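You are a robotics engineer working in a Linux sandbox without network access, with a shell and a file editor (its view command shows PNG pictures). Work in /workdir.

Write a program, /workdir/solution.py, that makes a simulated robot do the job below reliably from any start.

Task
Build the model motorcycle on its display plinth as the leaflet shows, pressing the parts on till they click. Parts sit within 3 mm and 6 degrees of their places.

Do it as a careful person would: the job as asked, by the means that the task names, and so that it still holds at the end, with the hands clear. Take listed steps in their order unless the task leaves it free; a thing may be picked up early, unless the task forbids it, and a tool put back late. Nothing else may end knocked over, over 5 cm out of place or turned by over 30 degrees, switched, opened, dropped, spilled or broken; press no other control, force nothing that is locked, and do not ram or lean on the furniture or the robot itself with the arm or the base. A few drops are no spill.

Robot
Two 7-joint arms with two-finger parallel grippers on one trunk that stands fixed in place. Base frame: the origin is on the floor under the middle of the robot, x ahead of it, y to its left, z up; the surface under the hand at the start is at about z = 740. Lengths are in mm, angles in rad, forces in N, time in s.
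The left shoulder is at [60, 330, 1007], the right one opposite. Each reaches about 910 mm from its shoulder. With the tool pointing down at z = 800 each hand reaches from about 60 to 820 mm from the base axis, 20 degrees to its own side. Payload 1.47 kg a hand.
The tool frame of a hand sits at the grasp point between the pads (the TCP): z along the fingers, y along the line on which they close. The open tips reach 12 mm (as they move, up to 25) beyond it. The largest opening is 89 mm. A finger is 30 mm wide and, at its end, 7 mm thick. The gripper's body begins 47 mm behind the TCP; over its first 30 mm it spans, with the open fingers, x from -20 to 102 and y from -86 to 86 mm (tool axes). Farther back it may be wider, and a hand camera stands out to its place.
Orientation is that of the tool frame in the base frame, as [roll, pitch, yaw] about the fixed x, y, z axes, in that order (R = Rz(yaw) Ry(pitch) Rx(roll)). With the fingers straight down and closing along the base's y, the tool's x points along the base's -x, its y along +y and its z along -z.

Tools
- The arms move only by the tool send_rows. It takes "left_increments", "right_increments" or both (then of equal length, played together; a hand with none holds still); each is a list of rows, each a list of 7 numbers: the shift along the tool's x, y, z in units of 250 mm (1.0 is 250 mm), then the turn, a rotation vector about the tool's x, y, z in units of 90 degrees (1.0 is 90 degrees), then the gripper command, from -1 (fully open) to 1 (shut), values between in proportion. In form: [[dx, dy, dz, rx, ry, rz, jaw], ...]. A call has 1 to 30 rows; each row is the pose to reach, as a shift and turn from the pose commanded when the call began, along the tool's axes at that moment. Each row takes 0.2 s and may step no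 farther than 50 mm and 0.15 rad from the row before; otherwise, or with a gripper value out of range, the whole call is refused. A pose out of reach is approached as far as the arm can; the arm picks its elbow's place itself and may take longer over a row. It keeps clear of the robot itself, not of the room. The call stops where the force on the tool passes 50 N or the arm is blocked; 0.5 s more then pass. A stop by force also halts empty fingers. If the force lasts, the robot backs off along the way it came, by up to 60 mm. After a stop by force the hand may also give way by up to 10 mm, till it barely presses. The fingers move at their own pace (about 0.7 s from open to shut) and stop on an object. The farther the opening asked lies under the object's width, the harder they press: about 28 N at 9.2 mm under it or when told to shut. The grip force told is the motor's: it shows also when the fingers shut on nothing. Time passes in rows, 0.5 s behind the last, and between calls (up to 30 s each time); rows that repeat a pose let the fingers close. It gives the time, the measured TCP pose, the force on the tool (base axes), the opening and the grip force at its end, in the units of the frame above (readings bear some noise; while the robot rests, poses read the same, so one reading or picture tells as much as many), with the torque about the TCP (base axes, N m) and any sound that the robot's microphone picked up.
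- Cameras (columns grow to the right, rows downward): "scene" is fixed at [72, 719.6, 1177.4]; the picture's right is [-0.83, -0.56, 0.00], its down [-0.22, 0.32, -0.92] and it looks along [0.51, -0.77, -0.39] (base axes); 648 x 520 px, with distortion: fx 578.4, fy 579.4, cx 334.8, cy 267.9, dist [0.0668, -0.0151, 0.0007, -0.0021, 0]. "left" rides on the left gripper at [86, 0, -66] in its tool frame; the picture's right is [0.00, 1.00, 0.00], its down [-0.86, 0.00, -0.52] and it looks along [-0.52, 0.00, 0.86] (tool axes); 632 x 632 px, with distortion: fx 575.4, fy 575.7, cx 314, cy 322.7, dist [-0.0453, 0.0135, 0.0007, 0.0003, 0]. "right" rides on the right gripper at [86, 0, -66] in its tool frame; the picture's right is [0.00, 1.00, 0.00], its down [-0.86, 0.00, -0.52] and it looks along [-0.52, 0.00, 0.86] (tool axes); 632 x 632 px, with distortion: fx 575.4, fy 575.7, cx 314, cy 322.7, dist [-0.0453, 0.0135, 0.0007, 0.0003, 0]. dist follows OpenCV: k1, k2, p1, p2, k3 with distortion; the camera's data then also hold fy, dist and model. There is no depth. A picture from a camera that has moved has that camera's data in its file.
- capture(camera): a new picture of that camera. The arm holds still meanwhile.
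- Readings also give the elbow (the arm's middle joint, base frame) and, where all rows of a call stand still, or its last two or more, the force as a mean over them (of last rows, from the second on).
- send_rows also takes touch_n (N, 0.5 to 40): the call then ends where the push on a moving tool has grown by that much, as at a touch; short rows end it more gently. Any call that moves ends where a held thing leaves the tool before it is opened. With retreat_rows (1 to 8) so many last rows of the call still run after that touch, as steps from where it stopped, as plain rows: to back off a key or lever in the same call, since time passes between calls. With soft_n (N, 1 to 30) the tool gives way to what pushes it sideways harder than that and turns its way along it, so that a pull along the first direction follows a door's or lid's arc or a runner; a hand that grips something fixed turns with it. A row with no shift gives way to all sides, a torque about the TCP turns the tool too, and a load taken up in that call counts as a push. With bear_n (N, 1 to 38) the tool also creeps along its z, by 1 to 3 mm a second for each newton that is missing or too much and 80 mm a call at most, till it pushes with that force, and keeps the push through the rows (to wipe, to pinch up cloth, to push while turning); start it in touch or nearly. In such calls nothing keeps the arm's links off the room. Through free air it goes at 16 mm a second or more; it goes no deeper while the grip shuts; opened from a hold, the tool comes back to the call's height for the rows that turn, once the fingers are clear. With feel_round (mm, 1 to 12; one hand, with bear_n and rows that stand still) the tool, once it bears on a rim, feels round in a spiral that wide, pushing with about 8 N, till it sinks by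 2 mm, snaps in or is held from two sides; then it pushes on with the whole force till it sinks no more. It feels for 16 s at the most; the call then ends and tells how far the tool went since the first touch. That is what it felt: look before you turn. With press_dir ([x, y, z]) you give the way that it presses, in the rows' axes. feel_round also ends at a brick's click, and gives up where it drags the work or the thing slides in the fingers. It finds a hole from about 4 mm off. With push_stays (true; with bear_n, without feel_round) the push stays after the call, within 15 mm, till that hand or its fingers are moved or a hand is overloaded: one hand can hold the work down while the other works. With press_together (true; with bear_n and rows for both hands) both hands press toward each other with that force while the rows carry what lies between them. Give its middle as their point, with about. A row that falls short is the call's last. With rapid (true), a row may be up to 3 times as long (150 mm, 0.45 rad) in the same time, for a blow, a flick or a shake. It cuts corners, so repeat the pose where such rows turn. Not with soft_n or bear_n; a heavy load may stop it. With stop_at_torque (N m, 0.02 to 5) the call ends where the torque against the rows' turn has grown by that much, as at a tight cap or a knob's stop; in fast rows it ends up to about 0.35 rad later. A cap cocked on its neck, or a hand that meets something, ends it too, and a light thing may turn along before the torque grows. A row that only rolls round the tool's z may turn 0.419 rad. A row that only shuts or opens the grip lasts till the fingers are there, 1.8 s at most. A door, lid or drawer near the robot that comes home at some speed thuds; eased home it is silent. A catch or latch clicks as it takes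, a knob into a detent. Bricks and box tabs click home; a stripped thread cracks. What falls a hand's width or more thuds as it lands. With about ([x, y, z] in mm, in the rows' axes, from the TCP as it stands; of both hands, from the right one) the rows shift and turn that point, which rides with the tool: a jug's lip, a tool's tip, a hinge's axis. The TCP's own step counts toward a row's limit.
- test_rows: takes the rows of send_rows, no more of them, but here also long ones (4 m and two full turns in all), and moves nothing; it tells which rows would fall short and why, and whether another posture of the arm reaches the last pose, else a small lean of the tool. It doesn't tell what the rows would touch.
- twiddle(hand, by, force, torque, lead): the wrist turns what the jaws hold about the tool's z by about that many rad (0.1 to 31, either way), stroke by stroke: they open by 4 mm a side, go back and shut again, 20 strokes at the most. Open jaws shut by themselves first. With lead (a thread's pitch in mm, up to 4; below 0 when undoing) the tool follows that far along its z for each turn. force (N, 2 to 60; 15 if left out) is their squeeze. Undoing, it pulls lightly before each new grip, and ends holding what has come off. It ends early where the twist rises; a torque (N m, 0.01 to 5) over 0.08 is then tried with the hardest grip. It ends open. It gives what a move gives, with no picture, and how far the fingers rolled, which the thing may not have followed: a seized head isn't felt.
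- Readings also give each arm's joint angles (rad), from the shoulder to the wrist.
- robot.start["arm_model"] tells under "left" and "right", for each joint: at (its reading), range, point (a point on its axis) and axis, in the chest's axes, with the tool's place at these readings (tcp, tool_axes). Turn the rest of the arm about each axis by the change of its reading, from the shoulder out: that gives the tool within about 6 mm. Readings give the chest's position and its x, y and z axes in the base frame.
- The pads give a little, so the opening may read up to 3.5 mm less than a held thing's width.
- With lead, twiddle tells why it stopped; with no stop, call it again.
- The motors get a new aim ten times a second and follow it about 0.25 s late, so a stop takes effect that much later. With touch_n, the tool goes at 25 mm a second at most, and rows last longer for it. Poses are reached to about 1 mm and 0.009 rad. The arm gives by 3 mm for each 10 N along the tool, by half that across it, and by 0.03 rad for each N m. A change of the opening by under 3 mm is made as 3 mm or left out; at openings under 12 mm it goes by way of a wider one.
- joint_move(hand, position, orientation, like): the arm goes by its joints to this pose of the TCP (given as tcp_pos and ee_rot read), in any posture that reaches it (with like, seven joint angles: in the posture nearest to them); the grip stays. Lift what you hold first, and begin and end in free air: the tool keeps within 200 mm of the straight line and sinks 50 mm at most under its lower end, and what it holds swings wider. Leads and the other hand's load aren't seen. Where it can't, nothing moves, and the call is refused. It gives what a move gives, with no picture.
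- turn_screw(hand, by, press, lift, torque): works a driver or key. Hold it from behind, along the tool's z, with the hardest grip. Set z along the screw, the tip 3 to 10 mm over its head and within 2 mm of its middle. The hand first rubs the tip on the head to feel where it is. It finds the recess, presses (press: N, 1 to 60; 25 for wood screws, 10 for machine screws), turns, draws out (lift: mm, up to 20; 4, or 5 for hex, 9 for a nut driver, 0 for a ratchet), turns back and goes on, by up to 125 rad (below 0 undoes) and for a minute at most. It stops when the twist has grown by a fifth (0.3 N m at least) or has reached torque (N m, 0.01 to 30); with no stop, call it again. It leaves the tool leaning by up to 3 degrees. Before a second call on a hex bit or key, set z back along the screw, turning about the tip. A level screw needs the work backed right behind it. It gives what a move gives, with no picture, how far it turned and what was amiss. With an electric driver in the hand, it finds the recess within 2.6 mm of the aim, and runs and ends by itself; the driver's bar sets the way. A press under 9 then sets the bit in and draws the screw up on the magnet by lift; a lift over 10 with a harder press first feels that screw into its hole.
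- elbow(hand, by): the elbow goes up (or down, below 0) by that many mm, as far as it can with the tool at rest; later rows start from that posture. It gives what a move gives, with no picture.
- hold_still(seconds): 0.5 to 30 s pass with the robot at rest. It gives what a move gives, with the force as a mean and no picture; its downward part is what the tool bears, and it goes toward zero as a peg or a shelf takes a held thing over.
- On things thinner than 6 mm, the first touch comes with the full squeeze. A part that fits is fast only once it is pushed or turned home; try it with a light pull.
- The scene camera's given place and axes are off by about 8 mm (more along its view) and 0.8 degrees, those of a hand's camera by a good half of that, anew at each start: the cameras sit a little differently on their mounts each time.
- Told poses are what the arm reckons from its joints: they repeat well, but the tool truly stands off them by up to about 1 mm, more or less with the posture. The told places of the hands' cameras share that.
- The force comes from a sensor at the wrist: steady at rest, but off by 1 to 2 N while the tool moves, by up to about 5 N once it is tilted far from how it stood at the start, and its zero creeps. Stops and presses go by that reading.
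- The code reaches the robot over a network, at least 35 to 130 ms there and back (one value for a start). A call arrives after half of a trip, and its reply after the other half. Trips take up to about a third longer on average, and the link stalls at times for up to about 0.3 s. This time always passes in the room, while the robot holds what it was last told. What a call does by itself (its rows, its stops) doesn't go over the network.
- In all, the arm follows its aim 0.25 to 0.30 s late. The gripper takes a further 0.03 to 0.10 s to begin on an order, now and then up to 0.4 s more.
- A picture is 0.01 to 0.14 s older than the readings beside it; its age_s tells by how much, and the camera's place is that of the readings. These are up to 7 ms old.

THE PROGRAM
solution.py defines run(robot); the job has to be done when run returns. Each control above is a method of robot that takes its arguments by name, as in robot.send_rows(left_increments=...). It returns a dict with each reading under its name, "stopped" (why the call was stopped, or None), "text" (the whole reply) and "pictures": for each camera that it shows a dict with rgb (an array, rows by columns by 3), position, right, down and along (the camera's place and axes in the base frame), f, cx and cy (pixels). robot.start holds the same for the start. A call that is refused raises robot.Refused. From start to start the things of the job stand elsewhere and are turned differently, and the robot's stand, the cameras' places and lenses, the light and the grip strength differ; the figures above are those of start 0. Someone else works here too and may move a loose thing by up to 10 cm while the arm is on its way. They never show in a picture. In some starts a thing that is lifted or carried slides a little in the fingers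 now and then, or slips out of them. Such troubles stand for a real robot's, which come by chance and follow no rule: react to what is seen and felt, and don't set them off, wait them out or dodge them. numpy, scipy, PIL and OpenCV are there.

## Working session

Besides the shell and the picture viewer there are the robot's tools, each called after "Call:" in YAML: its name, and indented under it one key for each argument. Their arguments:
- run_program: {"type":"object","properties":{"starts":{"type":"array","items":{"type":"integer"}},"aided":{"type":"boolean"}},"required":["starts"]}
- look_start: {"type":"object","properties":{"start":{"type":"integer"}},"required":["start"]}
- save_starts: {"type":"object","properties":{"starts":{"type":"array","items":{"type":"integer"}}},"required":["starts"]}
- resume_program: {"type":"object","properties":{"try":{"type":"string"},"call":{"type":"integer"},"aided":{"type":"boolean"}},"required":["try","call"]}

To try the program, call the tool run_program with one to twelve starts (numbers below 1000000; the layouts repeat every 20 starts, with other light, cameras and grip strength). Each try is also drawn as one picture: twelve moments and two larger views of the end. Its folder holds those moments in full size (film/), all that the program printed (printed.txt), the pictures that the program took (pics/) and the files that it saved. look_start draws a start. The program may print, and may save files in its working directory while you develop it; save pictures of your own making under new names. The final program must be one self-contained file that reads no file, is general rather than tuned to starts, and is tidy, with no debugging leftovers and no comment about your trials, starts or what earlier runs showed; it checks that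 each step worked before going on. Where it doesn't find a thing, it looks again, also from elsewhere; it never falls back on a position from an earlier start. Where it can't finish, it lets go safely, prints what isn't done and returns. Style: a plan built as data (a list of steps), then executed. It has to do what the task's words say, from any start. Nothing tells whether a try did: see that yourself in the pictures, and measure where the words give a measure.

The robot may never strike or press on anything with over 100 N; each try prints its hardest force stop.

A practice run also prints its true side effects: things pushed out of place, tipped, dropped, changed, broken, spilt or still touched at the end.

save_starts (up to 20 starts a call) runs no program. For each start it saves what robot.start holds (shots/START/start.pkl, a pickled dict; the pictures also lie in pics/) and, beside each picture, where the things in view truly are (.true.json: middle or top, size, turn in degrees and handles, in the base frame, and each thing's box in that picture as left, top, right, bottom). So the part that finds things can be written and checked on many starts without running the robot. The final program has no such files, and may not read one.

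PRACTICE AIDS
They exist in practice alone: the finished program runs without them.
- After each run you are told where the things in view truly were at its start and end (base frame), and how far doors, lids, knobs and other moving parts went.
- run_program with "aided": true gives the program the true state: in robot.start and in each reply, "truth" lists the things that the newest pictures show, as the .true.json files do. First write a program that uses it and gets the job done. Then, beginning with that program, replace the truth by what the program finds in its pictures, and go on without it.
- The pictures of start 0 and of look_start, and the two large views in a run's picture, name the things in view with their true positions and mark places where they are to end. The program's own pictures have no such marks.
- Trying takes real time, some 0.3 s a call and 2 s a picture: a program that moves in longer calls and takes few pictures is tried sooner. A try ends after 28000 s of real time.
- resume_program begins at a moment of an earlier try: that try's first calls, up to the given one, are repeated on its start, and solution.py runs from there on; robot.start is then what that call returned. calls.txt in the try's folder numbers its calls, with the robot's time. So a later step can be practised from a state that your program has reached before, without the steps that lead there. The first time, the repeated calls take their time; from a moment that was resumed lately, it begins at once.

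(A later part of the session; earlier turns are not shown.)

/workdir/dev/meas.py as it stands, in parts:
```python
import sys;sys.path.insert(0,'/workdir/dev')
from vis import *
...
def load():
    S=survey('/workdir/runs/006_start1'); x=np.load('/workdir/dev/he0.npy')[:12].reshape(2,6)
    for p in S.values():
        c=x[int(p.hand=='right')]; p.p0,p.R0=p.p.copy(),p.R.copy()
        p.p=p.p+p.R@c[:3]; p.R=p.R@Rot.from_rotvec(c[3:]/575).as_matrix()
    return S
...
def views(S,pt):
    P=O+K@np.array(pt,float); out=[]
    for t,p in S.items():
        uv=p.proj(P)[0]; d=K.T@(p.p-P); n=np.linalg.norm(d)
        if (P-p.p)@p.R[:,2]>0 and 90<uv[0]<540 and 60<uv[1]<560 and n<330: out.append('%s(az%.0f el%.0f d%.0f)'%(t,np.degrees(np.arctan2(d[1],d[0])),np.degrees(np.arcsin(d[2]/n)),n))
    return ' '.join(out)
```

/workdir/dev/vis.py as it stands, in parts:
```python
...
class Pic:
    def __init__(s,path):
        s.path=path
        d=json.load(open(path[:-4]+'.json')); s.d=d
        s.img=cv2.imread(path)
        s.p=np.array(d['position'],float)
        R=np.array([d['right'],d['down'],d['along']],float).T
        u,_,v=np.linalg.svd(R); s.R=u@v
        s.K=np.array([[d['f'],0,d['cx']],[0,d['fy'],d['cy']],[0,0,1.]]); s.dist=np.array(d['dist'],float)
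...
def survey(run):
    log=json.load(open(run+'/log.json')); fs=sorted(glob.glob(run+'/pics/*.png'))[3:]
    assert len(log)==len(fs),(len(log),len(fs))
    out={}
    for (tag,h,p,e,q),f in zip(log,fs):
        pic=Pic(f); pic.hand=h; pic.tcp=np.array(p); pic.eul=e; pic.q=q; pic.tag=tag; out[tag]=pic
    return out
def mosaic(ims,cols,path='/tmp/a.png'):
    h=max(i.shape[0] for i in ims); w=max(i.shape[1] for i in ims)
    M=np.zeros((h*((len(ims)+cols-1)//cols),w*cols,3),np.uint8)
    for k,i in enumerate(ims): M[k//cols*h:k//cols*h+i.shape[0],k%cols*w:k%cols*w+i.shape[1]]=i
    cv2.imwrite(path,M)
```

View /tmp/a.png

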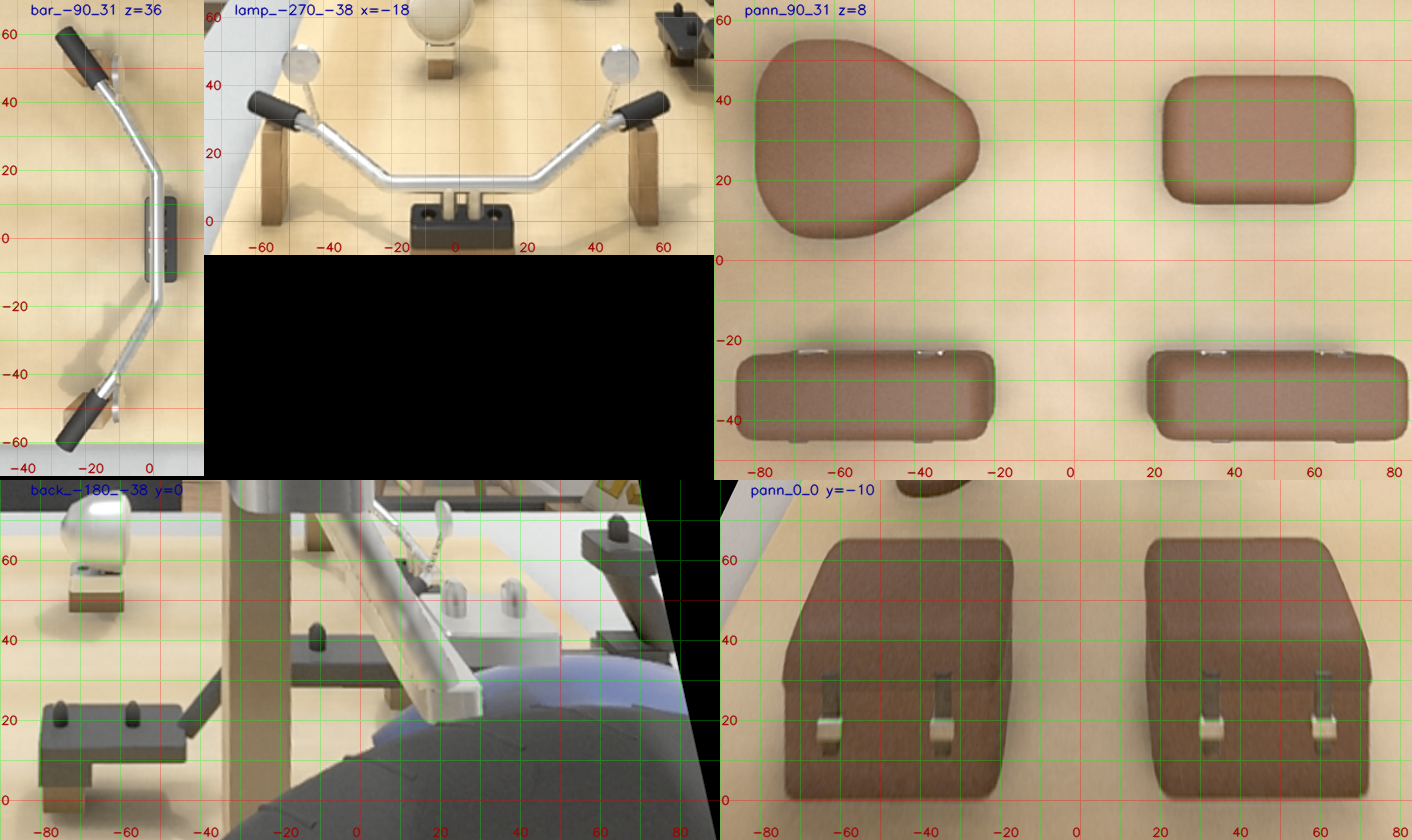

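View /tmp/b.png

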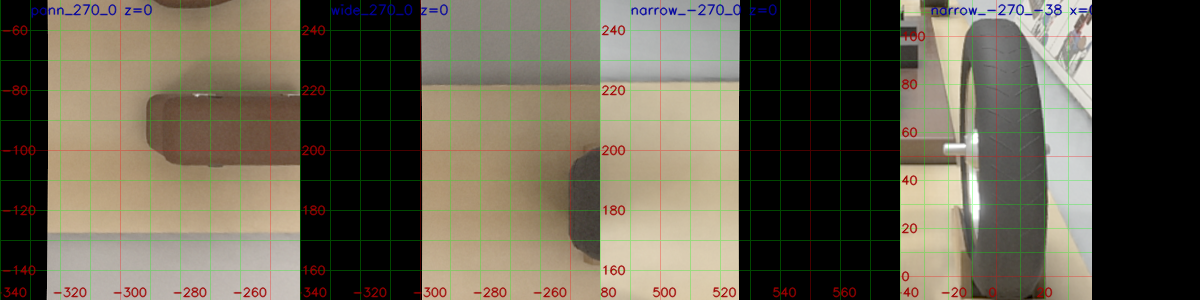

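```bash
cd /workdir; mkdir -p src; cat > src/a_geom.py <<'E'
import numpy as np
import cv2
from scipy.spatial import ConvexHull
from scipy.spatial.transform import Rotation

# ---------------------------------------------------------------- poses (4 x 4, mm)

X, Y, Z = np.eye(3)


def pose(R=np.eye(3), p=(0, 0, 0)):
    T = np.eye(4)
    T[:3, :3], T[:3, 3] = R, p
    return T


def shift(x, y=None, z=None):
    return pose(p=x if y is None else (x, y, z))


def turn(axis, degrees):
    return pose(Rotation.from_rotvec(np.asarray(axis, float) * np.radians(degrees)).as_matrix())


def inv(T):
    return pose(T[:3, :3].T, -T[:3, :3].T @ T[:3, 3])


def apply(T, points):
    return np.asarray(points, float) @ T[:3, :3].T + T[:3, 3]


def from_twist(v):
    return pose(Rotation.from_rotvec(v[3:]).as_matrix(), v[:3])


def to_twist(T):
    return np.r_[T[:3, 3], Rotation.from_matrix(T[:3, :3]).as_rotvec()]


def apart(A, B):
    """Distance (mm) and angle (degrees) between two poses."""
    v = to_twist(inv(A) @ B)
    return np.linalg.norm(v[:3]), np.degrees(np.linalg.norm(v[3:]))


def unit(v):
    v = np.asarray(v, float)
    return v / np.maximum(np.linalg.norm(v, axis=-1, keepdims=True), 1e-12)


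# ---------------------------------------------------------------- solids: lists of (paint, corners of a convex body)

def hull(paint, points):
    return [(paint, np.array(points, float))]


def outline(x0, x1, y0, y1, r):
    """Corners of a rectangle that is rounded with radius r."""
    if not r:
        return [(x0, y0), (x1, y0), (x1, y1), (x0, y1)]
    centres = [(x1 - r, y1 - r), (x0 + r, y1 - r), (x0 + r, y0 + r), (x1 - r, y0 + r)]
    return [(x + r * np.cos(a), y + r * np.sin(a)) for k, (x, y) in enumerate(centres)
            for a in np.radians(90 * k + np.array([0, 30, 60, 90]))]


def box(paint, x0, x1, y0, y1, z0, z1, r=0):
    return hull(paint, [(x, y, z) for x, y in outline(x0, x1, y0, y1, r) for z in (z0, z1)])


def slab(paint, x0, x1, half, z0, z1, r=0):
    return box(paint, x0, x1, -half, half, z0, z1, r)


def cushion(paint, x0, x1, half, z0, z1, r, top, foot):
    """A slab whose upper and lower edges are rounded as well."""
    levels = [(z0, foot), (z0 + 0.3 * foot, 0.3 * foot), (z0 + foot, 0)]
    levels += [(z1 - top * (1 - np.sin(a)), top * (1 - np.cos(a))) for a in np.radians([0, 30, 60, 90])]
    return hull(paint, [(x, y, z) for z, d in levels
                        for x, y in outline(x0 + d, x1 - d, d - half, half - d, max(r - d, 0.3))])


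def lathe(paint, base, axis, profile, n=16):
    """A round body; profile lists (distance along the axis, radius)."""
    w = unit(axis)
    u = unit(np.cross(w, Y if abs(w[1]) < 0.9 else Z))
    a = np.arange(n) * 2 * np.pi / n
    ring = np.outer(np.cos(a), u) + np.outer(np.sin(a), np.cross(w, u))
    return hull(paint, np.vstack([np.asarray(base) + h * w + r * ring for h, r in profile]))


def tube(paint, r, *path):
    path = np.array(path, float)
    return [s for a, b in zip(path, path[1:])
            for s in lathe(paint, a, b - a, [(0, r), (np.linalg.norm(b - a), r)], 12)]


def peg(paint, base, r, h, axis=Z):
    return lathe(paint, base, axis, [(0, r), (h - 1.1 * r, r), (h, 0.45 * r)], 12)


def hole(x, y, z, r):
    return lathe('hole', (x, y, z), Z, [(-0.02, r), (0.02, r)], 12)


def prism(paint, y0, y1, *section):
    return hull(paint, [(x, y, z) for x, z in section for y in (y0, y1)])


def egg(paint, *levels):
    """A body that is symmetric in y; each level is (z, [(x, half width), ...])."""
    return hull(paint, [(x, s * y, z) for z, rim in levels for x, y in rim for s in (1, -1)])


def arch(paint, x, z, first, last, section, n):
    """A mudguard round the axis at x, z between two angles; section lists (half width, radius)."""
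    a = np.radians(np.linspace(first, last, n + 1))
    return [s for ends in zip(a, a[1:]) for s in
            hull(paint, [(x + r * np.cos(t), k * y, z + r * np.sin(t)) for t in ends for y, r in section for k in (1, -1)])]


def moved(solids, T):
    return [(paint, apply(T, points)) for paint, points in solids]


def pair(solids):
    return solids + [(paint, points * [1, -1, 1]) for paint, points in solids]


def ends(solids):
    return solids + [(paint, points * [-1, 1, 1]) for paint, points in solids]


class Shape:
    """A rigid union of convex solids, with points along the edges that a camera may see."""

    def __init__(self, solids):
        self.paints = [paint for paint, _ in solids]
        self.corners = [points for _, points in solids]
        self.planes, rows, first = [], [], 0
        for k, points in enumerate(self.corners):
            body = ConvexHull(points, qhull_options='QJ1e-6')
            centre, exact = points.mean(0), ConvexHull(points)
            self.planes.append(np.unique(np.round(exact.equations, 4), axis=0))
            for f, (corners, others) in enumerate(zip(exact.simplices, exact.neighbors)):
                for c, g in enumerate(others):
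                    n, m = exact.equations[f, :3], exact.equations[g, :3]
                    if g > f and n @ m < 0.9999:
                        i, j = np.delete(corners, c)
                        rows.append((k, first + i, first + j, *n, *m))
            first += len(points)
        rows = np.array(rows)
        self.vertices = V = np.vstack(self.corners)
        self.centres = np.array([(c.min(0) + c.max(0)) / 2 for c in self.corners])
        self.radii = np.array([np.linalg.norm(c - m, axis=1).max() for c, m in zip(self.corners, self.centres)])
        self.middle = (V.min(0) + V.max(0)) / 2
        self.radius = np.linalg.norm(V - self.middle, axis=1).max()
        i, j = rows[:, 1].astype(int), rows[:, 2].astype(int)
        length = np.linalg.norm(V[j] - V[i], axis=1)
        count = np.ceil(length / max(0.8, self.radius / 200)).astype(int)
        edge = np.repeat(np.arange(len(rows)), count)
        t = (np.concatenate([np.arange(c) for c in count]) + 0.5) / count[edge]
        points = V[i[edge]] + t[:, None] * (V[j] - V[i])[edge]
        solid = rows[edge, 0].astype(int)
        keep = np.ones(len(points), bool)
        paints = np.array(self.paints)[solid]
        for k, planes in enumerate(self.planes):
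            near = np.nonzero((np.linalg.norm(points - self.centres[k], axis=1) < self.radii[k] + 1) & (solid != k))[0]
            depth = (points[near] @ planes[:, :3].T + planes[:, 3]).max(1)
            keep[near[depth < np.where(paints[near] == self.paints[k], 0.1, -0.2)]] = False
        edge = edge[keep]
        self.points, self.paint, self.solid = points[keep], paints[keep], solid[keep]
        self.blend = i[edge], j[edge], t[keep]
        self.step = (length / count)[edge]
        self.tangent = unit(V[j] - V[i])[edge]
        self.face, self.other_face = rows[edge, 3:6], rows[edge, 6:9]
        self.crease = (self.face * self.other_face).sum(1) < 0.45

    def hides(self, eye, points):
        """Which points lie behind this shape as seen from the eye (all in the shape's frame)."""
        hidden = np.zeros(len(points), bool)
        rays = points - eye
        reach = np.linalg.norm(rays, axis=1)
        rays = rays / reach[:, None]
        to = self.centres - eye
        along = rays @ to.T
        close = ((to ** 2).sum(1) - along ** 2 < self.radii ** 2) & (along - self.radii < reach[:, None])
        for k in np.nonzero(close.any(0))[0]:
            some = np.nonzero(close[:, k] & ~hidden)[0]
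            planes = self.planes[k]
            a = planes[:, :3] @ eye + planes[:, 3] + 0.15
            b = points[some] @ planes[:, :3].T + planes[:, 3] + 0.15
            t = a / np.where(np.abs(a - b) < 1e-9, 1e-9, a - b)
            enter = np.where(a > 0, np.where(b < 0, t, 2), 0).max(1)
            leave = np.where((a <= 0) & (b > 0), t, 1).min(1)
            hidden[some[enter < leave]] = True
        return hidden

    def clearance(self, points, within=30):
        """Roughly how far each point (in the shape's frame) lies outside the shape; below 0 inside."""
        gap = np.full(len(points), float(within))
        close = np.linalg.norm(points[:, None] - self.centres, axis=2) < self.radii + within
        for k in np.nonzero(close.any(0))[0]:
            some, planes = np.nonzero(close[:, k])[0], self.planes[k]
            gap[some] = np.minimum(gap[some], (points[some] @ planes[:, :3].T + planes[:, 3]).max(1))
        return gap
E
sed -i "/body = ConvexHull(points, qhull_options/d; s/centre, exact = points.mean(0), ConvexHull(points)/exact = ConvexHull(points)/" src/a_geom.py
cat > dev/models.txt <<'E'
def chock(paint, x, z, half):
    ramp = prism(paint, -half - $3.5, half + $3.5, ($16.0, 0), ($37.0, 0), ($37.0, $12.0), ($35.5, $12.0))
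    wall = hull(paint, [(u, half + y, w) for u in (-$20.0, $20.0) for y, w in ((0, 0), ($3.5, 0), ($3.5, $17.0), ($2.0, $17.0), (0, $12.0))])
    return moved(ends(ramp) + pair(wall), shift(x, 0, z))

def wheel(tread, shoulder, half, axle):
    tyre = [($-1.0 * half, $40.0), (-half, $44.0), (-shoulder, $50.5), (-tread, 53), (tread, 53), (shoulder, $50.5), (half, $44.0)]
    return (lathe('black', (0, 0, 0), Y, [(-half, $42.0), (-shoulder, $50.0), (-tread, $53.0), (tread, $53.0), (shoulder, $50.0), (half, $42.0)], 48)
            + tube('chrome', $2.2, (0, -axle, 0), (0, axle, 0)))

M = {}
M['plinth'] = (slab('walnut', -$205.0, $205.0, $52.0, 0, $14.0, 1.5) + slab('black', $-62.5, $-33.5, $32.0, $14.0, $34.0) + slab('black', $16.0, $46.0, $32.0, $14.0, $34.0)
    + peg('chrome', ($-40.5, 0, $34.0), $2.9, $12.0) + peg('chrome', ($23.5, 0, $34.0), $2.9, $12.0)
    + chock('black', $-136.5, $14.0, $15.5) + chock('black', $136.0, $14.0, $12.5) + box('brass', $-32.0, $31.0, $-45.0, $-37.0, $14.0, $14.3))
M['board'] = box('wood', $-450.0, $440.0, $-250.0, $99.0, $-6.0, 0)
M['wide wheel'] = moved(wheel($9.0, $13.5, $15.0, $24.0), shift(0, 0, $53.0))
M['narrow wheel'] = moved(wheel($6.0, $10.5, $12.0, $22.0), shift(0, 0, $53.0))
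M['wide stand'] = chock('stand', 0, 0, $15.5)
M['narrow stand'] = chock('stand', 0, 0, $12.5)
M['frame'] = (slab('black', $-40.0, $75.5, $21.0, 0, $4.0) + hole($-10.3, 0, $4.0, $3.1) + hole($53.5, 0, $4.0, $3.1)
    + box('black', $-38.5, $16.0, $-42.0, $-21.0, 0, $4.0, 2.5) + peg('black', ($-31.0, $-29.5, $4.0), $2.0, $6.0) + peg('black', ($7.3, $-29.5, $4.0), $2.0, $6.0)
    + slab('black', $-48.5, $-24.5, $23.0, $62.0, $66.0, 2.5) + lathe('black', ($-30.0, 0, $66.0), Z, [(0, $4.5), ($2.0, $4.5)]) + peg('black', ($-30.0, 0, $68.0), $2.0, $6.0)
    + slab('black', $101.0, $113.5, $6.5, $86.0, $92.0, 1.5) + peg('black', ($107.2, 0, $92.0), $2.0, $6.0)
    + pair(box('black', $42.0, $77.5, $21.0, $35.5, $1.0, $4.0, 4.5) + peg('black', ($-44.0, $9.0, $66.0), $2.0, $6.0)
    + tube('black', $2.3, ($-36.5, $20.0, $3.0), ($-36.5, $20.0, $62.5))
    + tube('black', $2.2, ($-47.0, $21.0, $63.0), ($-99.0, $22.5, $40.0)) + tube('black', $2.0, ($-37.0, $20.0, $2.5), ($-98.0, $22.5, $33.0))
    + box('black', $-114.0, $-99.0, $21.0, $24.0, $37.5, $42.0) + box('black', $-114.0, $-109.5, $21.0, $24.0, $27.0, $38.0) + box('black', $-103.5, $-99.0, $21.0, $24.0, $27.0, $38.0)
    + tube('black', $2.3, ($73.0, $18.0, $3.0), ($80.0, $17.0, $20.0), ($106.0, $3.0, $86.5))))
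M['engine'] = (slab('alloy', $-44.0, $43.0, $18.0, 0, $8.0, 1.5) + cushion('alloy', $-44.0, $-8.0, $17.5, $7.0, $33.0, 3.5, 3, 1)
    + lathe('alloy', ($17.5, 0, $20.5), Y, [(-$18.0, $18.0), (-$15.0, $20.5), ($15.0, $20.5), ($18.0, $18.0)], 24)
    + moved(ends(moved(lathe('alloy', (0, 0, 0), Z, [(-14, $13.0), (0, $13.0)], 24) + peg('alloy', (0, 0, 0), $2.9, $11.5), shift($13.5, 0, $39.0) @ turn(Y, $22.5))), shift($17.5, 0, 0))
    + hull('chrome', np.vstack([lathe('chrome', (x, 0, z), Y, [(17, r), ($21.5, r), ($23.0, r - 2)])[0][1] for x, z, r in (($-27.0, $17.0, $11.5), ($13.0, $17.0, $9.5))]))
    + lathe('chrome', ($17.5, 0, $19.0), Y, [(-17, $10.0), ($-21.5, $10.0), ($-23.0, $8.0)]) + box('chrome', $-39.0, $-15.0, $-21.0, -17, $12.0, $27.0))
M['cylinder'] = (lathe('fins', (0, 0, 0), Z, [(0, $12.0), ($24.0, $12.0)], 24) + lathe('fins', (0, 0, 0), Z, [($24.0, $13.5), ($33.0, $13.5)], 24)
    + lathe('chrome', (0, 0, 0), Z, [($33.0, $13.0), ($36.5, $12.3), ($38.5, $10.0), ($39.0, $6.0)], 24))
M['exhaust'] = (box('black', $-23.0, $26.0, $-4.5, $12.0, 0, $6.0, 1.5) + hole($-17.3, $8.5, $6.0, $2.2) + hole($20.7, $8.5, $6.0, $2.2)
    + tube('chrome', $4.4, ($-99.5, 0, $10.5), ($-8.0, 0, $10.5)) + tube('chrome', $4.4, ($-87.0, 0, $20.5), ($-8.0, 0, $20.5))
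    + tube('chrome', $3.0, (-8, 0, $10.5), ($82.0, 0, $11.5), ($88.5, 0, $17.0), ($93.0, $1.0, $45.0), ($82.0, $17.0, $60.0))
    + tube('chrome', $3.0, (-8, 0, $20.5), ($2.0, 0, $20.5), ($8.0, 0, $25.0), ($11.5, $1.0, $45.0), ($18.0, $17.0, $60.0)))
M['backbone'] = (slab('black', $-79.5, $-44.0, $9.0, $14.0, $18.5, 1.5) + slab('black', $-79.5, $-67.0, $9.0, $8.0, $14.0, 1.5)
    + peg('black', ($-75.0, 0, $18.5), $2.0, $6.0) + peg('black', ($-57.0, 0, $18.5), $2.0, $6.0)
    + tube('black', $2.5, ($-45.0, 0, $17.0), ($-31.0, 0, $33.0), ($63.0, 0, $33.5))
    + slab('black', $-23.0, $45.0, $7.0, $31.0, $37.0, 2) + peg('black', ($-11.0, 0, $37.0), $2.0, $6.0) + peg('black', ($35.0, 0, $37.0), $2.0, $6.0)
    + slab('black', $61.0, $74.0, $6.5, $30.0, $37.0, 1.5) + tube('black', $4.7, ($75.0, 0, $38.0), ($64.0, 0, $59.0))
    + slab('black', $57.0, $70.5, $6.5, $59.0, $65.0, 2.5) + peg('black', ($64.0, 0, $65.0), $2.0, $6.0))
M['backbone stand'] = slab('stand', $-78.0, $-68.0, $5.0, 0, $8.0) + slab('stand', $63.0, $72.0, $5.0, 0, $30.0)
M['fender'] = (arch('blue', $-4.0, $-6.0, $28.0, $174.0, [($16.5, $49.0), ($16.0, $53.0), ($12.0, $55.5), ($5.0, $57.0)], 14)
    + slab('blue', $45.5, $63.0, $13.5, $28.0, $33.5, 1.5) + slab('blue', $-9.0, $25.0, $8.0, 44, $53.5)
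    + peg('blue', ($-3.0, 0, $53.5), $2.0, $6.0) + peg('blue', ($19.3, 0, $53.5), $2.0, $6.0)
    + moved(cushion('red', -$7.5, $7.5, $8.5, -3, $6.0, 2, 2, 0.5), shift($-52.0, 0, $18.0) @ turn(Y, $-64.0))
    + pair(hole($57.0, $9.0, $33.5, $2.2) + box('black', $-35.0, $24.5, $28.0, $49.0, 0, $3.0, 2) + box('black', $-9.0, $-2.0, $21.0, $28.0, 0, $3.0)
    + peg('black', ($-21.0, $40.0, $3.0), $2.0, $6.0) + peg('black', ($11.0, $40.0, $3.0), $2.0, $6.0)
    + tube('chrome', $1.6, ($-33.0, $22.0, $33.0), ($31.0, $22.0, $33.0))
    + tube('chrome', $1.5, ($-28.0, $22.0, $33.0), ($-28.0, $27.0, $24.0), ($-28.0, $28.0, $3.0)) + tube('chrome', $1.5, ($19.0, $22.0, $33.0), ($19.0, $27.0, $24.0), ($19.0, $28.0, $3.0))))
M['saddle'] = hull('leather', [(x * s + dx, k * y * s, z) for z, s, dx in ((0, $0.95, 0), ($2.0, 1, 0), ($6.0, 1, 0), ($9.5, $0.93, $0.0), ($12.0, $0.78, $0.0)) for k in (1, -1)
    for x, y in (($-28.0, 5), ($-27.0, $14.0), ($-23.0, $21.5), ($-17.0, $24.5), ($-9.0, $25.0), ($-1.0, $23.5), ($7.0, $19.5), ($22.0, $11.0), ($26.5, $6.5), ($28.0, 2))])
M['tank'] = (hull('blue', [(x * s + dx, k * y * t, z) for z, s, t, dx in ((0, $0.93, $0.88, $0.0), ($3.0, $0.98, $0.97, 0), ($8.0, 1, 1, 0), ($14.0, $0.93, $0.94, $2.0), ($19.0, $0.8, $0.8, $4.5), ($23.0, $0.6, $0.57, $7.0), ($25.5, $0.3, $0.25, $9.0)) for k in (1, -1)
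    for x, y in (($-42.0, 3), ($-39.0, $8.5), ($-32.0, $13.5), ($-20.0, $19.5), ($-5.0, $25.5), ($6.0, $27.3), ($17.0, $27.5), ($27.0, $25.0), ($35.0, $19.5), ($40.0, $11.5), ($42.0, 3))])
    + slab('chrome', $-13.5, $25.0, $4.2, 22, $26.5, 1.5) + pair(lathe('chrome', ($20.0, $14.0, 18), Z, [(0, $4.0), ($6.5, $4.0)])))
M['fork'] = (slab('chrome', $-56.0, $-35.0, $23.0, $106.5, $112.0, 4.5) + hole($-50.5, 0, $112.0, $2.3)
    + slab('chrome', $-29.0, $-21.5, $21.0, $76.5, $81.0, 2) + slab('chrome', $-21.5, $-2.5, $6.5, $77.0, $81.0, 1.5)
    + peg('chrome', ($-17.5, 0, $81.0), $2.0, $6.0) + peg('chrome', ($-7.5, 0, $81.0), $2.0, $6.0)
    + arch('blue', $11.0, $14.0, $40.0, $132.0, [($13.5, $51.0), ($13.0, $54.5), ($10.0, $56.5), ($4.0, $58.0)], 9)
    + pair(peg('chrome', ($-42.5, $9.0, $112.0), $2.0, $6.0) + tube('chrome', $2.7, ($-41.0, $19.0, $107.0), ($-13.0, $19.0, $56.0)) + tube('alloy', $3.9, ($-13.0, $19.0, $56.0), ($7.0, $19.0, $20.0))
    + box('alloy', $3.5, $18.5, $17.5, $21.0, $14.5, $19.0) + box('alloy', $3.5, $8.0, $17.5, $21.0, $4.0, $15.0) + box('alloy', $14.0, $18.5, $17.5, $21.0, $4.0, $15.0)))
M['fork stand'] = slab('stand', $-55.0, $-45.0, $5.0, 0, $106.5) + slab('stand', $6.5, $15.5, $14.0, 0, $10.0) + tube('stand', $2.2, ($11.0, -$22.5, $12.0), ($11.0, $22.5, $12.0))
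M['handlebar'] = (slab('black', $-5.0, $5.0, $13.5, $8.0, $15.0, 1.5) + tube('chrome', $2.0, (0, -$19.0, $22.0), (0, $19.0, $22.0))
    + pair(hole(0, $9.0, $15.0, $2.2) + tube('chrome', $1.5, (0, $3.2, 15), (0, $3.2, 22)) + tube('chrome', $2.0, (0, $19.0, $22.0), ($-11.0, $40.0, $32.0), ($-16.0, $46.0, $33.5))
    + tube('black', $3.3, ($-16.0, $46.0, $33.5), ($-27.0, $60.0, $34.5)) + tube('chrome', $0.9, ($-11.0, $40.0, $33.0), ($-10.5, $44.0, $46.0))
    + lathe('chrome', ($-10.5, $45.0, $50.0), X, [(-0.8, $5.2), (0.8, $5.2)])))
M['handlebar stand'] = slab('stand', $-5.0, $5.0, $13.0, 0, $8.0) + pair(box('stand', $-26.0, $-16.0, $50.0, $56.0, 0, $30.5))
M['lamp'] = (slab('chrome', $-9.0, $9.5, $5.7, $8.0, $14.0, 1.5)
    + lathe('chrome', (0, 0, $28.0), X, [($-13.0, 1), ($-11.0, $5.5), ($-6.0, $10.5), ($1.0, $13.0), ($9.0, $13.7), ($11.0, $12.0), ($13.0, $4.0)], 24))
M['lamp stand'] = slab('stand', $-8.0, $8.5, $5.0, 0, $8.0)
M['pannier'] = cushion('leather', -$27.8, $27.8, $9.3, 0, $28.0, $3.0, 1, $2.0) + cushion('leather', -$28.5, $28.5, $10.0, $26.0, $37.0, $4.5, $4.0, 1)
M['pad'] = cushion('leather', -$24.0, $24.0, $16.0, 0, $12.0, $8.0, $5.0, $1.5)
E
sed -i '/tyre = \[/d' dev/models.txt
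cat > src/b_view.py <<'E'
# ---------------------------------------------------------------- pictures

class View:
    """One picture with its lens."""

    def __init__(self, picture):
        self.rgb = np.asarray(picture['rgb'])[..., :3]
        self.smooth = cv2.GaussianBlur(self.rgb.astype(np.float32), (0, 0), 0.7)
        self.f = np.array([picture['f'], picture.get('fy', picture['f'])])
        self.centre = np.array([picture['cx'], picture['cy']])
        self.dist = np.array(picture.get('dist', np.zeros(5)), float)
        u, _, v = np.linalg.svd(np.array([picture['right'], picture['down'], picture['along']], float).T)
        self.told = pose(u @ v, picture['position'])
        self.size = np.array(self.rgb.shape[1::-1])

    def project(self, points):
        """Pixels of points given in the camera's frame."""
        x, y = np.clip(points[..., :2] / np.maximum(points[..., 2:], 1), -1.5, 1.5).reshape(-1, 2).T
        k1, k2, p1, p2, k3 = self.dist
        r = x * x + y * y
        g = 1 + r * (k1 + r * (k2 + r * k3))
        u = x * g + 2 * p1 * x * y + p2 * (r + 2 * x * x)
        v = y * g + p1 * (r + 2 * y * y) + 2 * p2 * x * y
        return (np.c_[u, v] * self.f + self.centre).reshape(points.shape[:-1] + (2,))

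    def inside(self, pixels, margin=3):
        return ((pixels > margin) & (pixels < self.size - 1 - margin)).all(-1)

    def edges(self, shape, T, others, spacing=3.0):
        """Visible edge points of a shape at pose T (camera frame); others are (shape, pose) that may hide them.

        Returns their indices in the shape, their pixels, the outward normals in the picture and the
        change of each pixel along its normal for a shift of the point (camera frame)."""
        rays = inv(T)[:3, 3] - shape.points
        front, other = (rays * shape.face).sum(1), (rays * shape.other_face).sum(1)
        pick = np.nonzero(((front > 0) != (other > 0)) | (shape.crease & (front > 0)))[0]
        points = apply(T, shape.points[pick])
        pixels = self.project(points)
        along = self.project(points + 0.1 * shape.tangent[pick] @ T[:3, :3].T) - pixels
        run = np.cumsum(np.linalg.norm(along, axis=1) * 10 * shape.step[pick]) // spacing
        keep = np.nonzero((np.diff(run, prepend=-1) > 0) & self.inside(pixels) & (points[:, 2] > 20))[0]
        for body, B in others:
            if len(keep):
                keep = keep[~body.hides(inv(B)[:3, 3], apply(inv(B), points[keep]))]
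        pick, points, pixels = pick[keep], points[keep], pixels[keep]
        normal = unit(along[keep, ::-1] * [1, -1])
        slope = np.c_[normal * self.f, -(normal * self.f * points[:, :2]).sum(1) / points[:, 2]] / points[:, 2:]
        outward = np.where((slope * ((shape.face + shape.other_face)[pick] @ T[:3, :3].T)).sum(1) < 0, -1, 1)[:, None]
        return pick, pixels, normal * outward, slope * outward

    def steps(self, pixels, normal, reach):
        """The colour steps along each normal, within reach pixels: their offsets and strengths (0 to 1)."""
        offsets = np.arange(-reach - 2, reach + 3, dtype=np.float32)
        line = pixels[:, None] + offsets[:, None] * normal[:, None]
        colour = sum(cv2.remap(self.smooth, (line + k * normal[:, None, ::-1] * [1, -1]).astype(np.float32), None,
                               cv2.INTER_LINEAR, borderMode=cv2.BORDER_REPLICATE) for k in (-1.5, 0, 1.5)) / 3
        rise = np.linalg.norm(colour[:, 2:] - colour[:, :-2], axis=2)
        before, peak, after = rise[:, :-2], rise[:, 1:-1], rise[:, 2:]
        contrast = peak / (colour[:, 2:-2].mean(2) + 40)
        strength = np.where((peak > before) & (peak >= after), contrast ** 2 / (contrast ** 2 + 0.2 ** 2), 0)
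        where = offsets[2:-2] + 0.5 * (before - after) / np.minimum(before - 2 * peak + after, -1e-3)
        best = np.argsort(-strength, axis=1)[:, :4]
        return np.take_along_axis(where, best, 1).clip(-reach - 1, reach + 1), np.take_along_axis(strength, best, 1)


def match(where, strength, expected, spread):
    """Softly assign each edge point to the colour steps near its expected offset: (offset, weight)."""
    like = strength * np.exp(-0.5 * ((where - expected[:, None]) / spread) ** 2)
    total = like.sum(1)
    return (like * where).sum(1) / (total + 1e-9), total / (total + 0.25)
E
cat > dev/fit.py <<'E'
import sys,re,json,os,time;sys.path.insert(0,'/workdir/dev')
import scipy.sparse as sp
exec(open('/workdir/src/a_geom.py').read()); exec(open('/workdir/src/b_view.py').read())
import vis
NUM=re.compile(r'\$(-?\d+\.\d+)')
class Models:
    """same literal within one statement = one parameter"""
    def __init__(s,path='/workdir/dev/models.txt'):
        s.path=path; s.text=open(path).read(); s.x=[]; s.own=[]
        parts=re.split(r'(?m)^(?=\S)',s.text); s.code=''; s.tmpl=''
        for st in parts:
            seen={}
            def sub(m):
                if m.group(1) not in seen: seen[m.group(1)]=len(s.x); s.x.append(float(m.group(1))); s.own.append(st[:22])
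                return '__p[%d]'%seen[m.group(1)]
            s.code+=NUM.sub(sub,st)
        s.x=np.array(s.x); s.x0=s.x.copy(); s.cc=compile(s.code,'m','exec')
    def build(s,x=None):
        g=dict(globals()); g['__p']=s.x if x is None else x; exec(s.cc,g); return g['M']
    def jac(s):
        M=s.build(); V={k:np.vstack([p for _,p in v]) for k,v in M.items()}; D={k:[] for k in M}
        for i in range(len(s.x)):
            x=s.x.copy(); x[i]+=1e-3
            for k,v in s.build(x).items():
                d=(np.vstack([p for _,p in v])-V[k])/1e-3
                if np.abs(d).max()>1e-6: D[k].append((i,d))
        return {k:(np.array([i for i,_ in v],int),np.stack([d for _,d in v],-1)) for k,v in D.items() if v}
    def save(s,path=None):
        open(path or s.path,'w').write(re.sub(r'__p\[(\d+)\]',lambda m:'$%.4f'%(round(s.x[int(m.group(1))],2)+int(m.group(1))%50*1e-4),s.code))
def toview(p):
    d=dict(p.d); d['rgb']=p.img[...,::-1]; v=View(d); v.hand=p.hand; v.tag=p.tag; return v
CAMT=pose(np.array([[0,1,0],[-0.8552,0,-0.5183],[-0.5183,0,0.8552]]).T,(86,0,-66))
def fingermask(uv): return (uv[:,1]>410)&((uv[:,0]<135)|(uv[:,0]>510))
def draw(v,C,items,zoom=1,box=None,g=0.6,only=None):
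    rel=[(sh,inv(C)@T) for sh,T in items]
    im=((v.rgb[...,::-1]/255.)**g*255).astype(np.uint8)
    x0,y0,x1,y1=box or (0,0,*v.size)
    A=np.array([[zoom,0,(0.5-x0)*zoom-0.5],[0,zoom,(0.5-y0)*zoom-0.5]])
    im=cv2.warpAffine(im,A,(int((x1-x0)*zoom),int((y1-y0)*zoom)),flags=cv2.INTER_CUBIC)
    for k,(sh,T) in enumerate(rel):
        if only is not None and k not in only: continue
        _,uv,_,_=v.edges(sh,T,rel,max(1.5,4/zoom))
        for u in uv@A[:,:2].T+A[:,2]: cv2.circle(im,(int(round(u[0])),int(round(u[1]))),0 if zoom<1.4 else 1,(0,255,0) if k%2 else (0,0,255),-1)
    return im
E
cat > dev/fit1.py <<'E'
from fit import *
import pickle
S=vis.survey('/workdir/runs/006_start1'); views=[toview(p) for p in S.values()]
K=shift(430,-12,746)@turn(Z,-86)
INST={'plinth':(112,123),'board':(112,123),'wide wheel':(-208,182.5),'wide stand':(-208,182.5),'narrow wheel':(432,183),'narrow stand':(432,183),'frame':(0,3),'engine':(207,3.5),'cylinder':(296.5,-49),'cylinder#2':(297,13),'exhaust':(20,-91),'backbone':(450,38),'backbone stand':(450,38),'fender':(-213,68),'saddle':(-267,-27.5),'tank':(196,-82),'fork':(462,110),'fork stand':(462,110),'handlebar':(497.5,-57),'handlebar stand':(497.5,-57),'lamp':(382,-62),'lamp stand':(382,-62),'pannier':(-263,-91),'pannier#2':(-169,-91),'pad':(-168,-28)}
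TIE={'board':'plinth','backbone stand':'backbone','fork stand':'fork','handlebar stand':'handlebar','lamp stand':'lamp'}
def state():
    if os.path.exists('/workdir/dev/st1.pkl'): return pickle.load(open('/workdir/dev/st1.pkl','rb'))
    x=np.load('/workdir/dev/he0.npy')[:12].reshape(2,6)
    return dict(K=K,P={k:shift(*v,0) for k,v in INST.items() if k not in TIE},H={h:from_twist(np.r_[c[:3],c[3:]/575]) for h,c in zip(('left','right'),x)},E=[np.eye(4) for v in views])
def cam(st,i): return views[i].told@st['H'][views[i].hand]@st['E'][i]
def items(st,shapes): return [(shapes[k.split('#')[0]],st['K']@st['P'][TIE.get(k,k)]) for k in INST]
def run(schedule,free=True,psig=2.0):
    st=state(); m=Models(); names=list(st['P']); sig=np.where(np.abs(m.x)<1.001,0.05,1)*psig
    for reach,spread in schedule:
        shapes={k:Shape(v) for k,v in m.build().items()}; D=m.jac(); its=items(st,shapes)
        oH=6; oE=oH+12; oP=oE+6*len(views); oX=oP+6*len(names); n=oX+len(m.x)
        Js=[];W=[];Sg=[];tags=[]
        for i,v in enumerate(views):
            C=cam(st,i); rel=[(sh,inv(C)@T) for sh,T in its]
            for k,(sh,T) in zip(INST,rel):
                c=apply(T,sh.middle)
                if c[2]-sh.radius>330 or np.abs(c[:2]).max()>0.6*c[2]+1.2*sh.radius: continue
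                pick,uv,nrm,g=v.edges(sh,T,rel,4 if k!='board' else 10)
                Pc=apply(T,sh.points[pick]); ok=~fingermask(uv)&(Pc[:,2]<360)
                pick,uv,nrm,g,Pc=pick[ok],uv[ok],nrm[ok],g[ok],Pc[ok]
                if len(pick)<3: continue
                w,s=v.steps(uv,nrm,reach); gl=g@T[:3,:3]
                Jc=-np.c_[g,np.cross(Pc,g)]; Jp=np.c_[gl,np.cross(sh.points[pick],gl)]
                TK=inv(C)@st['K']; gk=g@TK[:3,:3]; Jk=np.c_[gk,np.cross(apply(inv(TK),Pc),gk)]
                cols=[np.arange(6),oH+6*(v.hand=='right')+np.arange(6),oE+6*i+np.arange(6),oP+6*names.index(TIE.get(k,k))+np.arange(6)]; vals=[Jk,Jc,Jc,Jp]
                if k.split('#')[0] in D:
                    idx,dV=D[k.split('#')[0]]; a,b,t=[z[pick] for z in sh.blend]
                    vals.append(np.einsum('ni,nip->np',gl,dV[a]*(1-t)[:,None,None]+dV[b]*t[:,None,None])); cols.append(oX+idx)
                cols=np.concatenate(cols); vals=np.hstack(vals); r,c=np.nonzero(np.abs(vals)>1e-7)
                Js.append(sp.csr_matrix((vals[r,c],(r,cols[c])),shape=(len(pick),n))); W.append(w); Sg.append(s); tags+=[k]*len(pick)
        J=sp.vstack(Js).tocsr(); W=np.vstack(W); Sg=np.vstack(Sg); tags=np.array(tags)
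        pr=np.r_[[1e-3,1e-3,5,.01,.01,1e-6],[10,10,10,.02,.02,.02]*2,[.4,.4,.4,.001,.001,.001]*len(views),[5,5,1e-3,1e-6,1e-6,.03]*len(names),sig if free else sig*1e-4]
        cur=np.r_[np.zeros(18),np.concatenate([to_twist(e) for e in st['E']]),np.zeros(6*len(names)),m.x-m.x0]
        d=np.zeros(n)
        for it in range(6):
            off,w=match(W,Sg,J@d,spread); w=w/(4*spread**2+1)
            A=(J.T@sp.diags(w)@J).toarray()+np.diag(1/pr**2); d=np.linalg.solve(A,J.T@(w*off)-cur/pr**2)
        st['K']=st['K']@from_twist(d[:6])
        for j,h in enumerate(('left','right')): st['H'][h]=st['H'][h]@from_twist(d[oH+6*j:oH+6*j+6])
        for i in range(len(views)): st['E'][i]=st['E'][i]@from_twist(d[oE+6*i:oE+6*i+6])
        for j,k in enumerate(names): st['P'][k]=st['P'][k]@from_twist(d[oP+6*j:oP+6*j+6])
        m.x=m.x+d[oX:]
        off,w=match(W,Sg,J@d,0.7)
        print(reach,spread,len(w),'mean w %.3f'%w.mean(),flush=True)
    print({k:round(w[tags==k].mean(),2).item() for k in INST})
    for h in st['H']: print(h,np.round(to_twist(st['H'][h])*[1,1,1,1e3,1e3,1e3],2))
    print('K',np.round(to_twist(inv(K)@st['K']),4),'E rms',np.round(np.std([to_twist(e) for e in st['E']],0),4))
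    pickle.dump(st,open('/workdir/dev/st1.pkl','wb')); m.save()
def show(tags,path='/tmp/a.png',cols=3,zoom=1):
    st=state(); shapes={k:Shape(v) for k,v in Models().build().items()}; its=items(st,shapes); ims=[]
    for t in tags:
        t,k,size=(t,None,0) if isinstance(t,str) else t
        i=[v.tag for v in views].index(t); box=None; z=zoom
        if k:
            sh,T=its[list(INST).index(k)]; u=views[i].project(apply(inv(cam(st,i))@T,sh.vertices)); c=(u.min(0)+u.max(0))/2; r=(u.max(0)-u.min(0)).max()/2+10
            box=(c[0]-r,c[1]-r,c[0]+r,c[1]+r); z=size/(2*r)
        ims.append(draw(views[i],cam(st,i),its,z,box)[::-1,::-1])
    vis.mosaic(ims,cols,path)
E
cp dev/models.txt dev/models0.txt; cd dev; time python3 -c "
from fit1 import *
run([(8,3),(4,1.5)],free=False)
show(['plR_0_0','frameR_0_-38','fender_180_0','fork_0_-38','engine_-90_0','bar_-270_0'])"
```

```text
8 3 210099 mean w 0.403
4 1.5 210075 mean w 0.424
{'plinth': 0.46, 'board': 0.5, 'wide wheel': 0.55, 'wide stand': 0.3, 'narrow wheel': 0.59, 'narrow stand': 0.35, 'frame': 0.35, 'engine': 0.32, 'cylinder': 0.48, 'cylinder#2': 0.5, 'exhaust': 0.44, 'backbone': 0.55, 'backbone stand': 0.43, 'fender': 0.41, 'saddle': 0.32, 'tank': 0.32, 'fork': 0.41, 'fork stand': 0.54, 'handlebar': 0.36, 'handlebar stand': 0.27, 'lamp': 0.48, 'lamp stand': 0.33, 'pannier': 0.44, 'pannier#2': 0.44, 'pad': 0.63}
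left [-0.15  4.59 -9.11  3.2  -4.14 -0.57]
right [ 0.53  3.05 -0.51 -1.9   6.56  2.38]
K [ 0.     -0.      0.5146  0.0028  0.001   0.    ] E rms [0.2107 0.3364 0.3635 0.0007 0.0006 0.0007]
real	0m30.362s
user	0m29.208s
sys	0m2.019s
```

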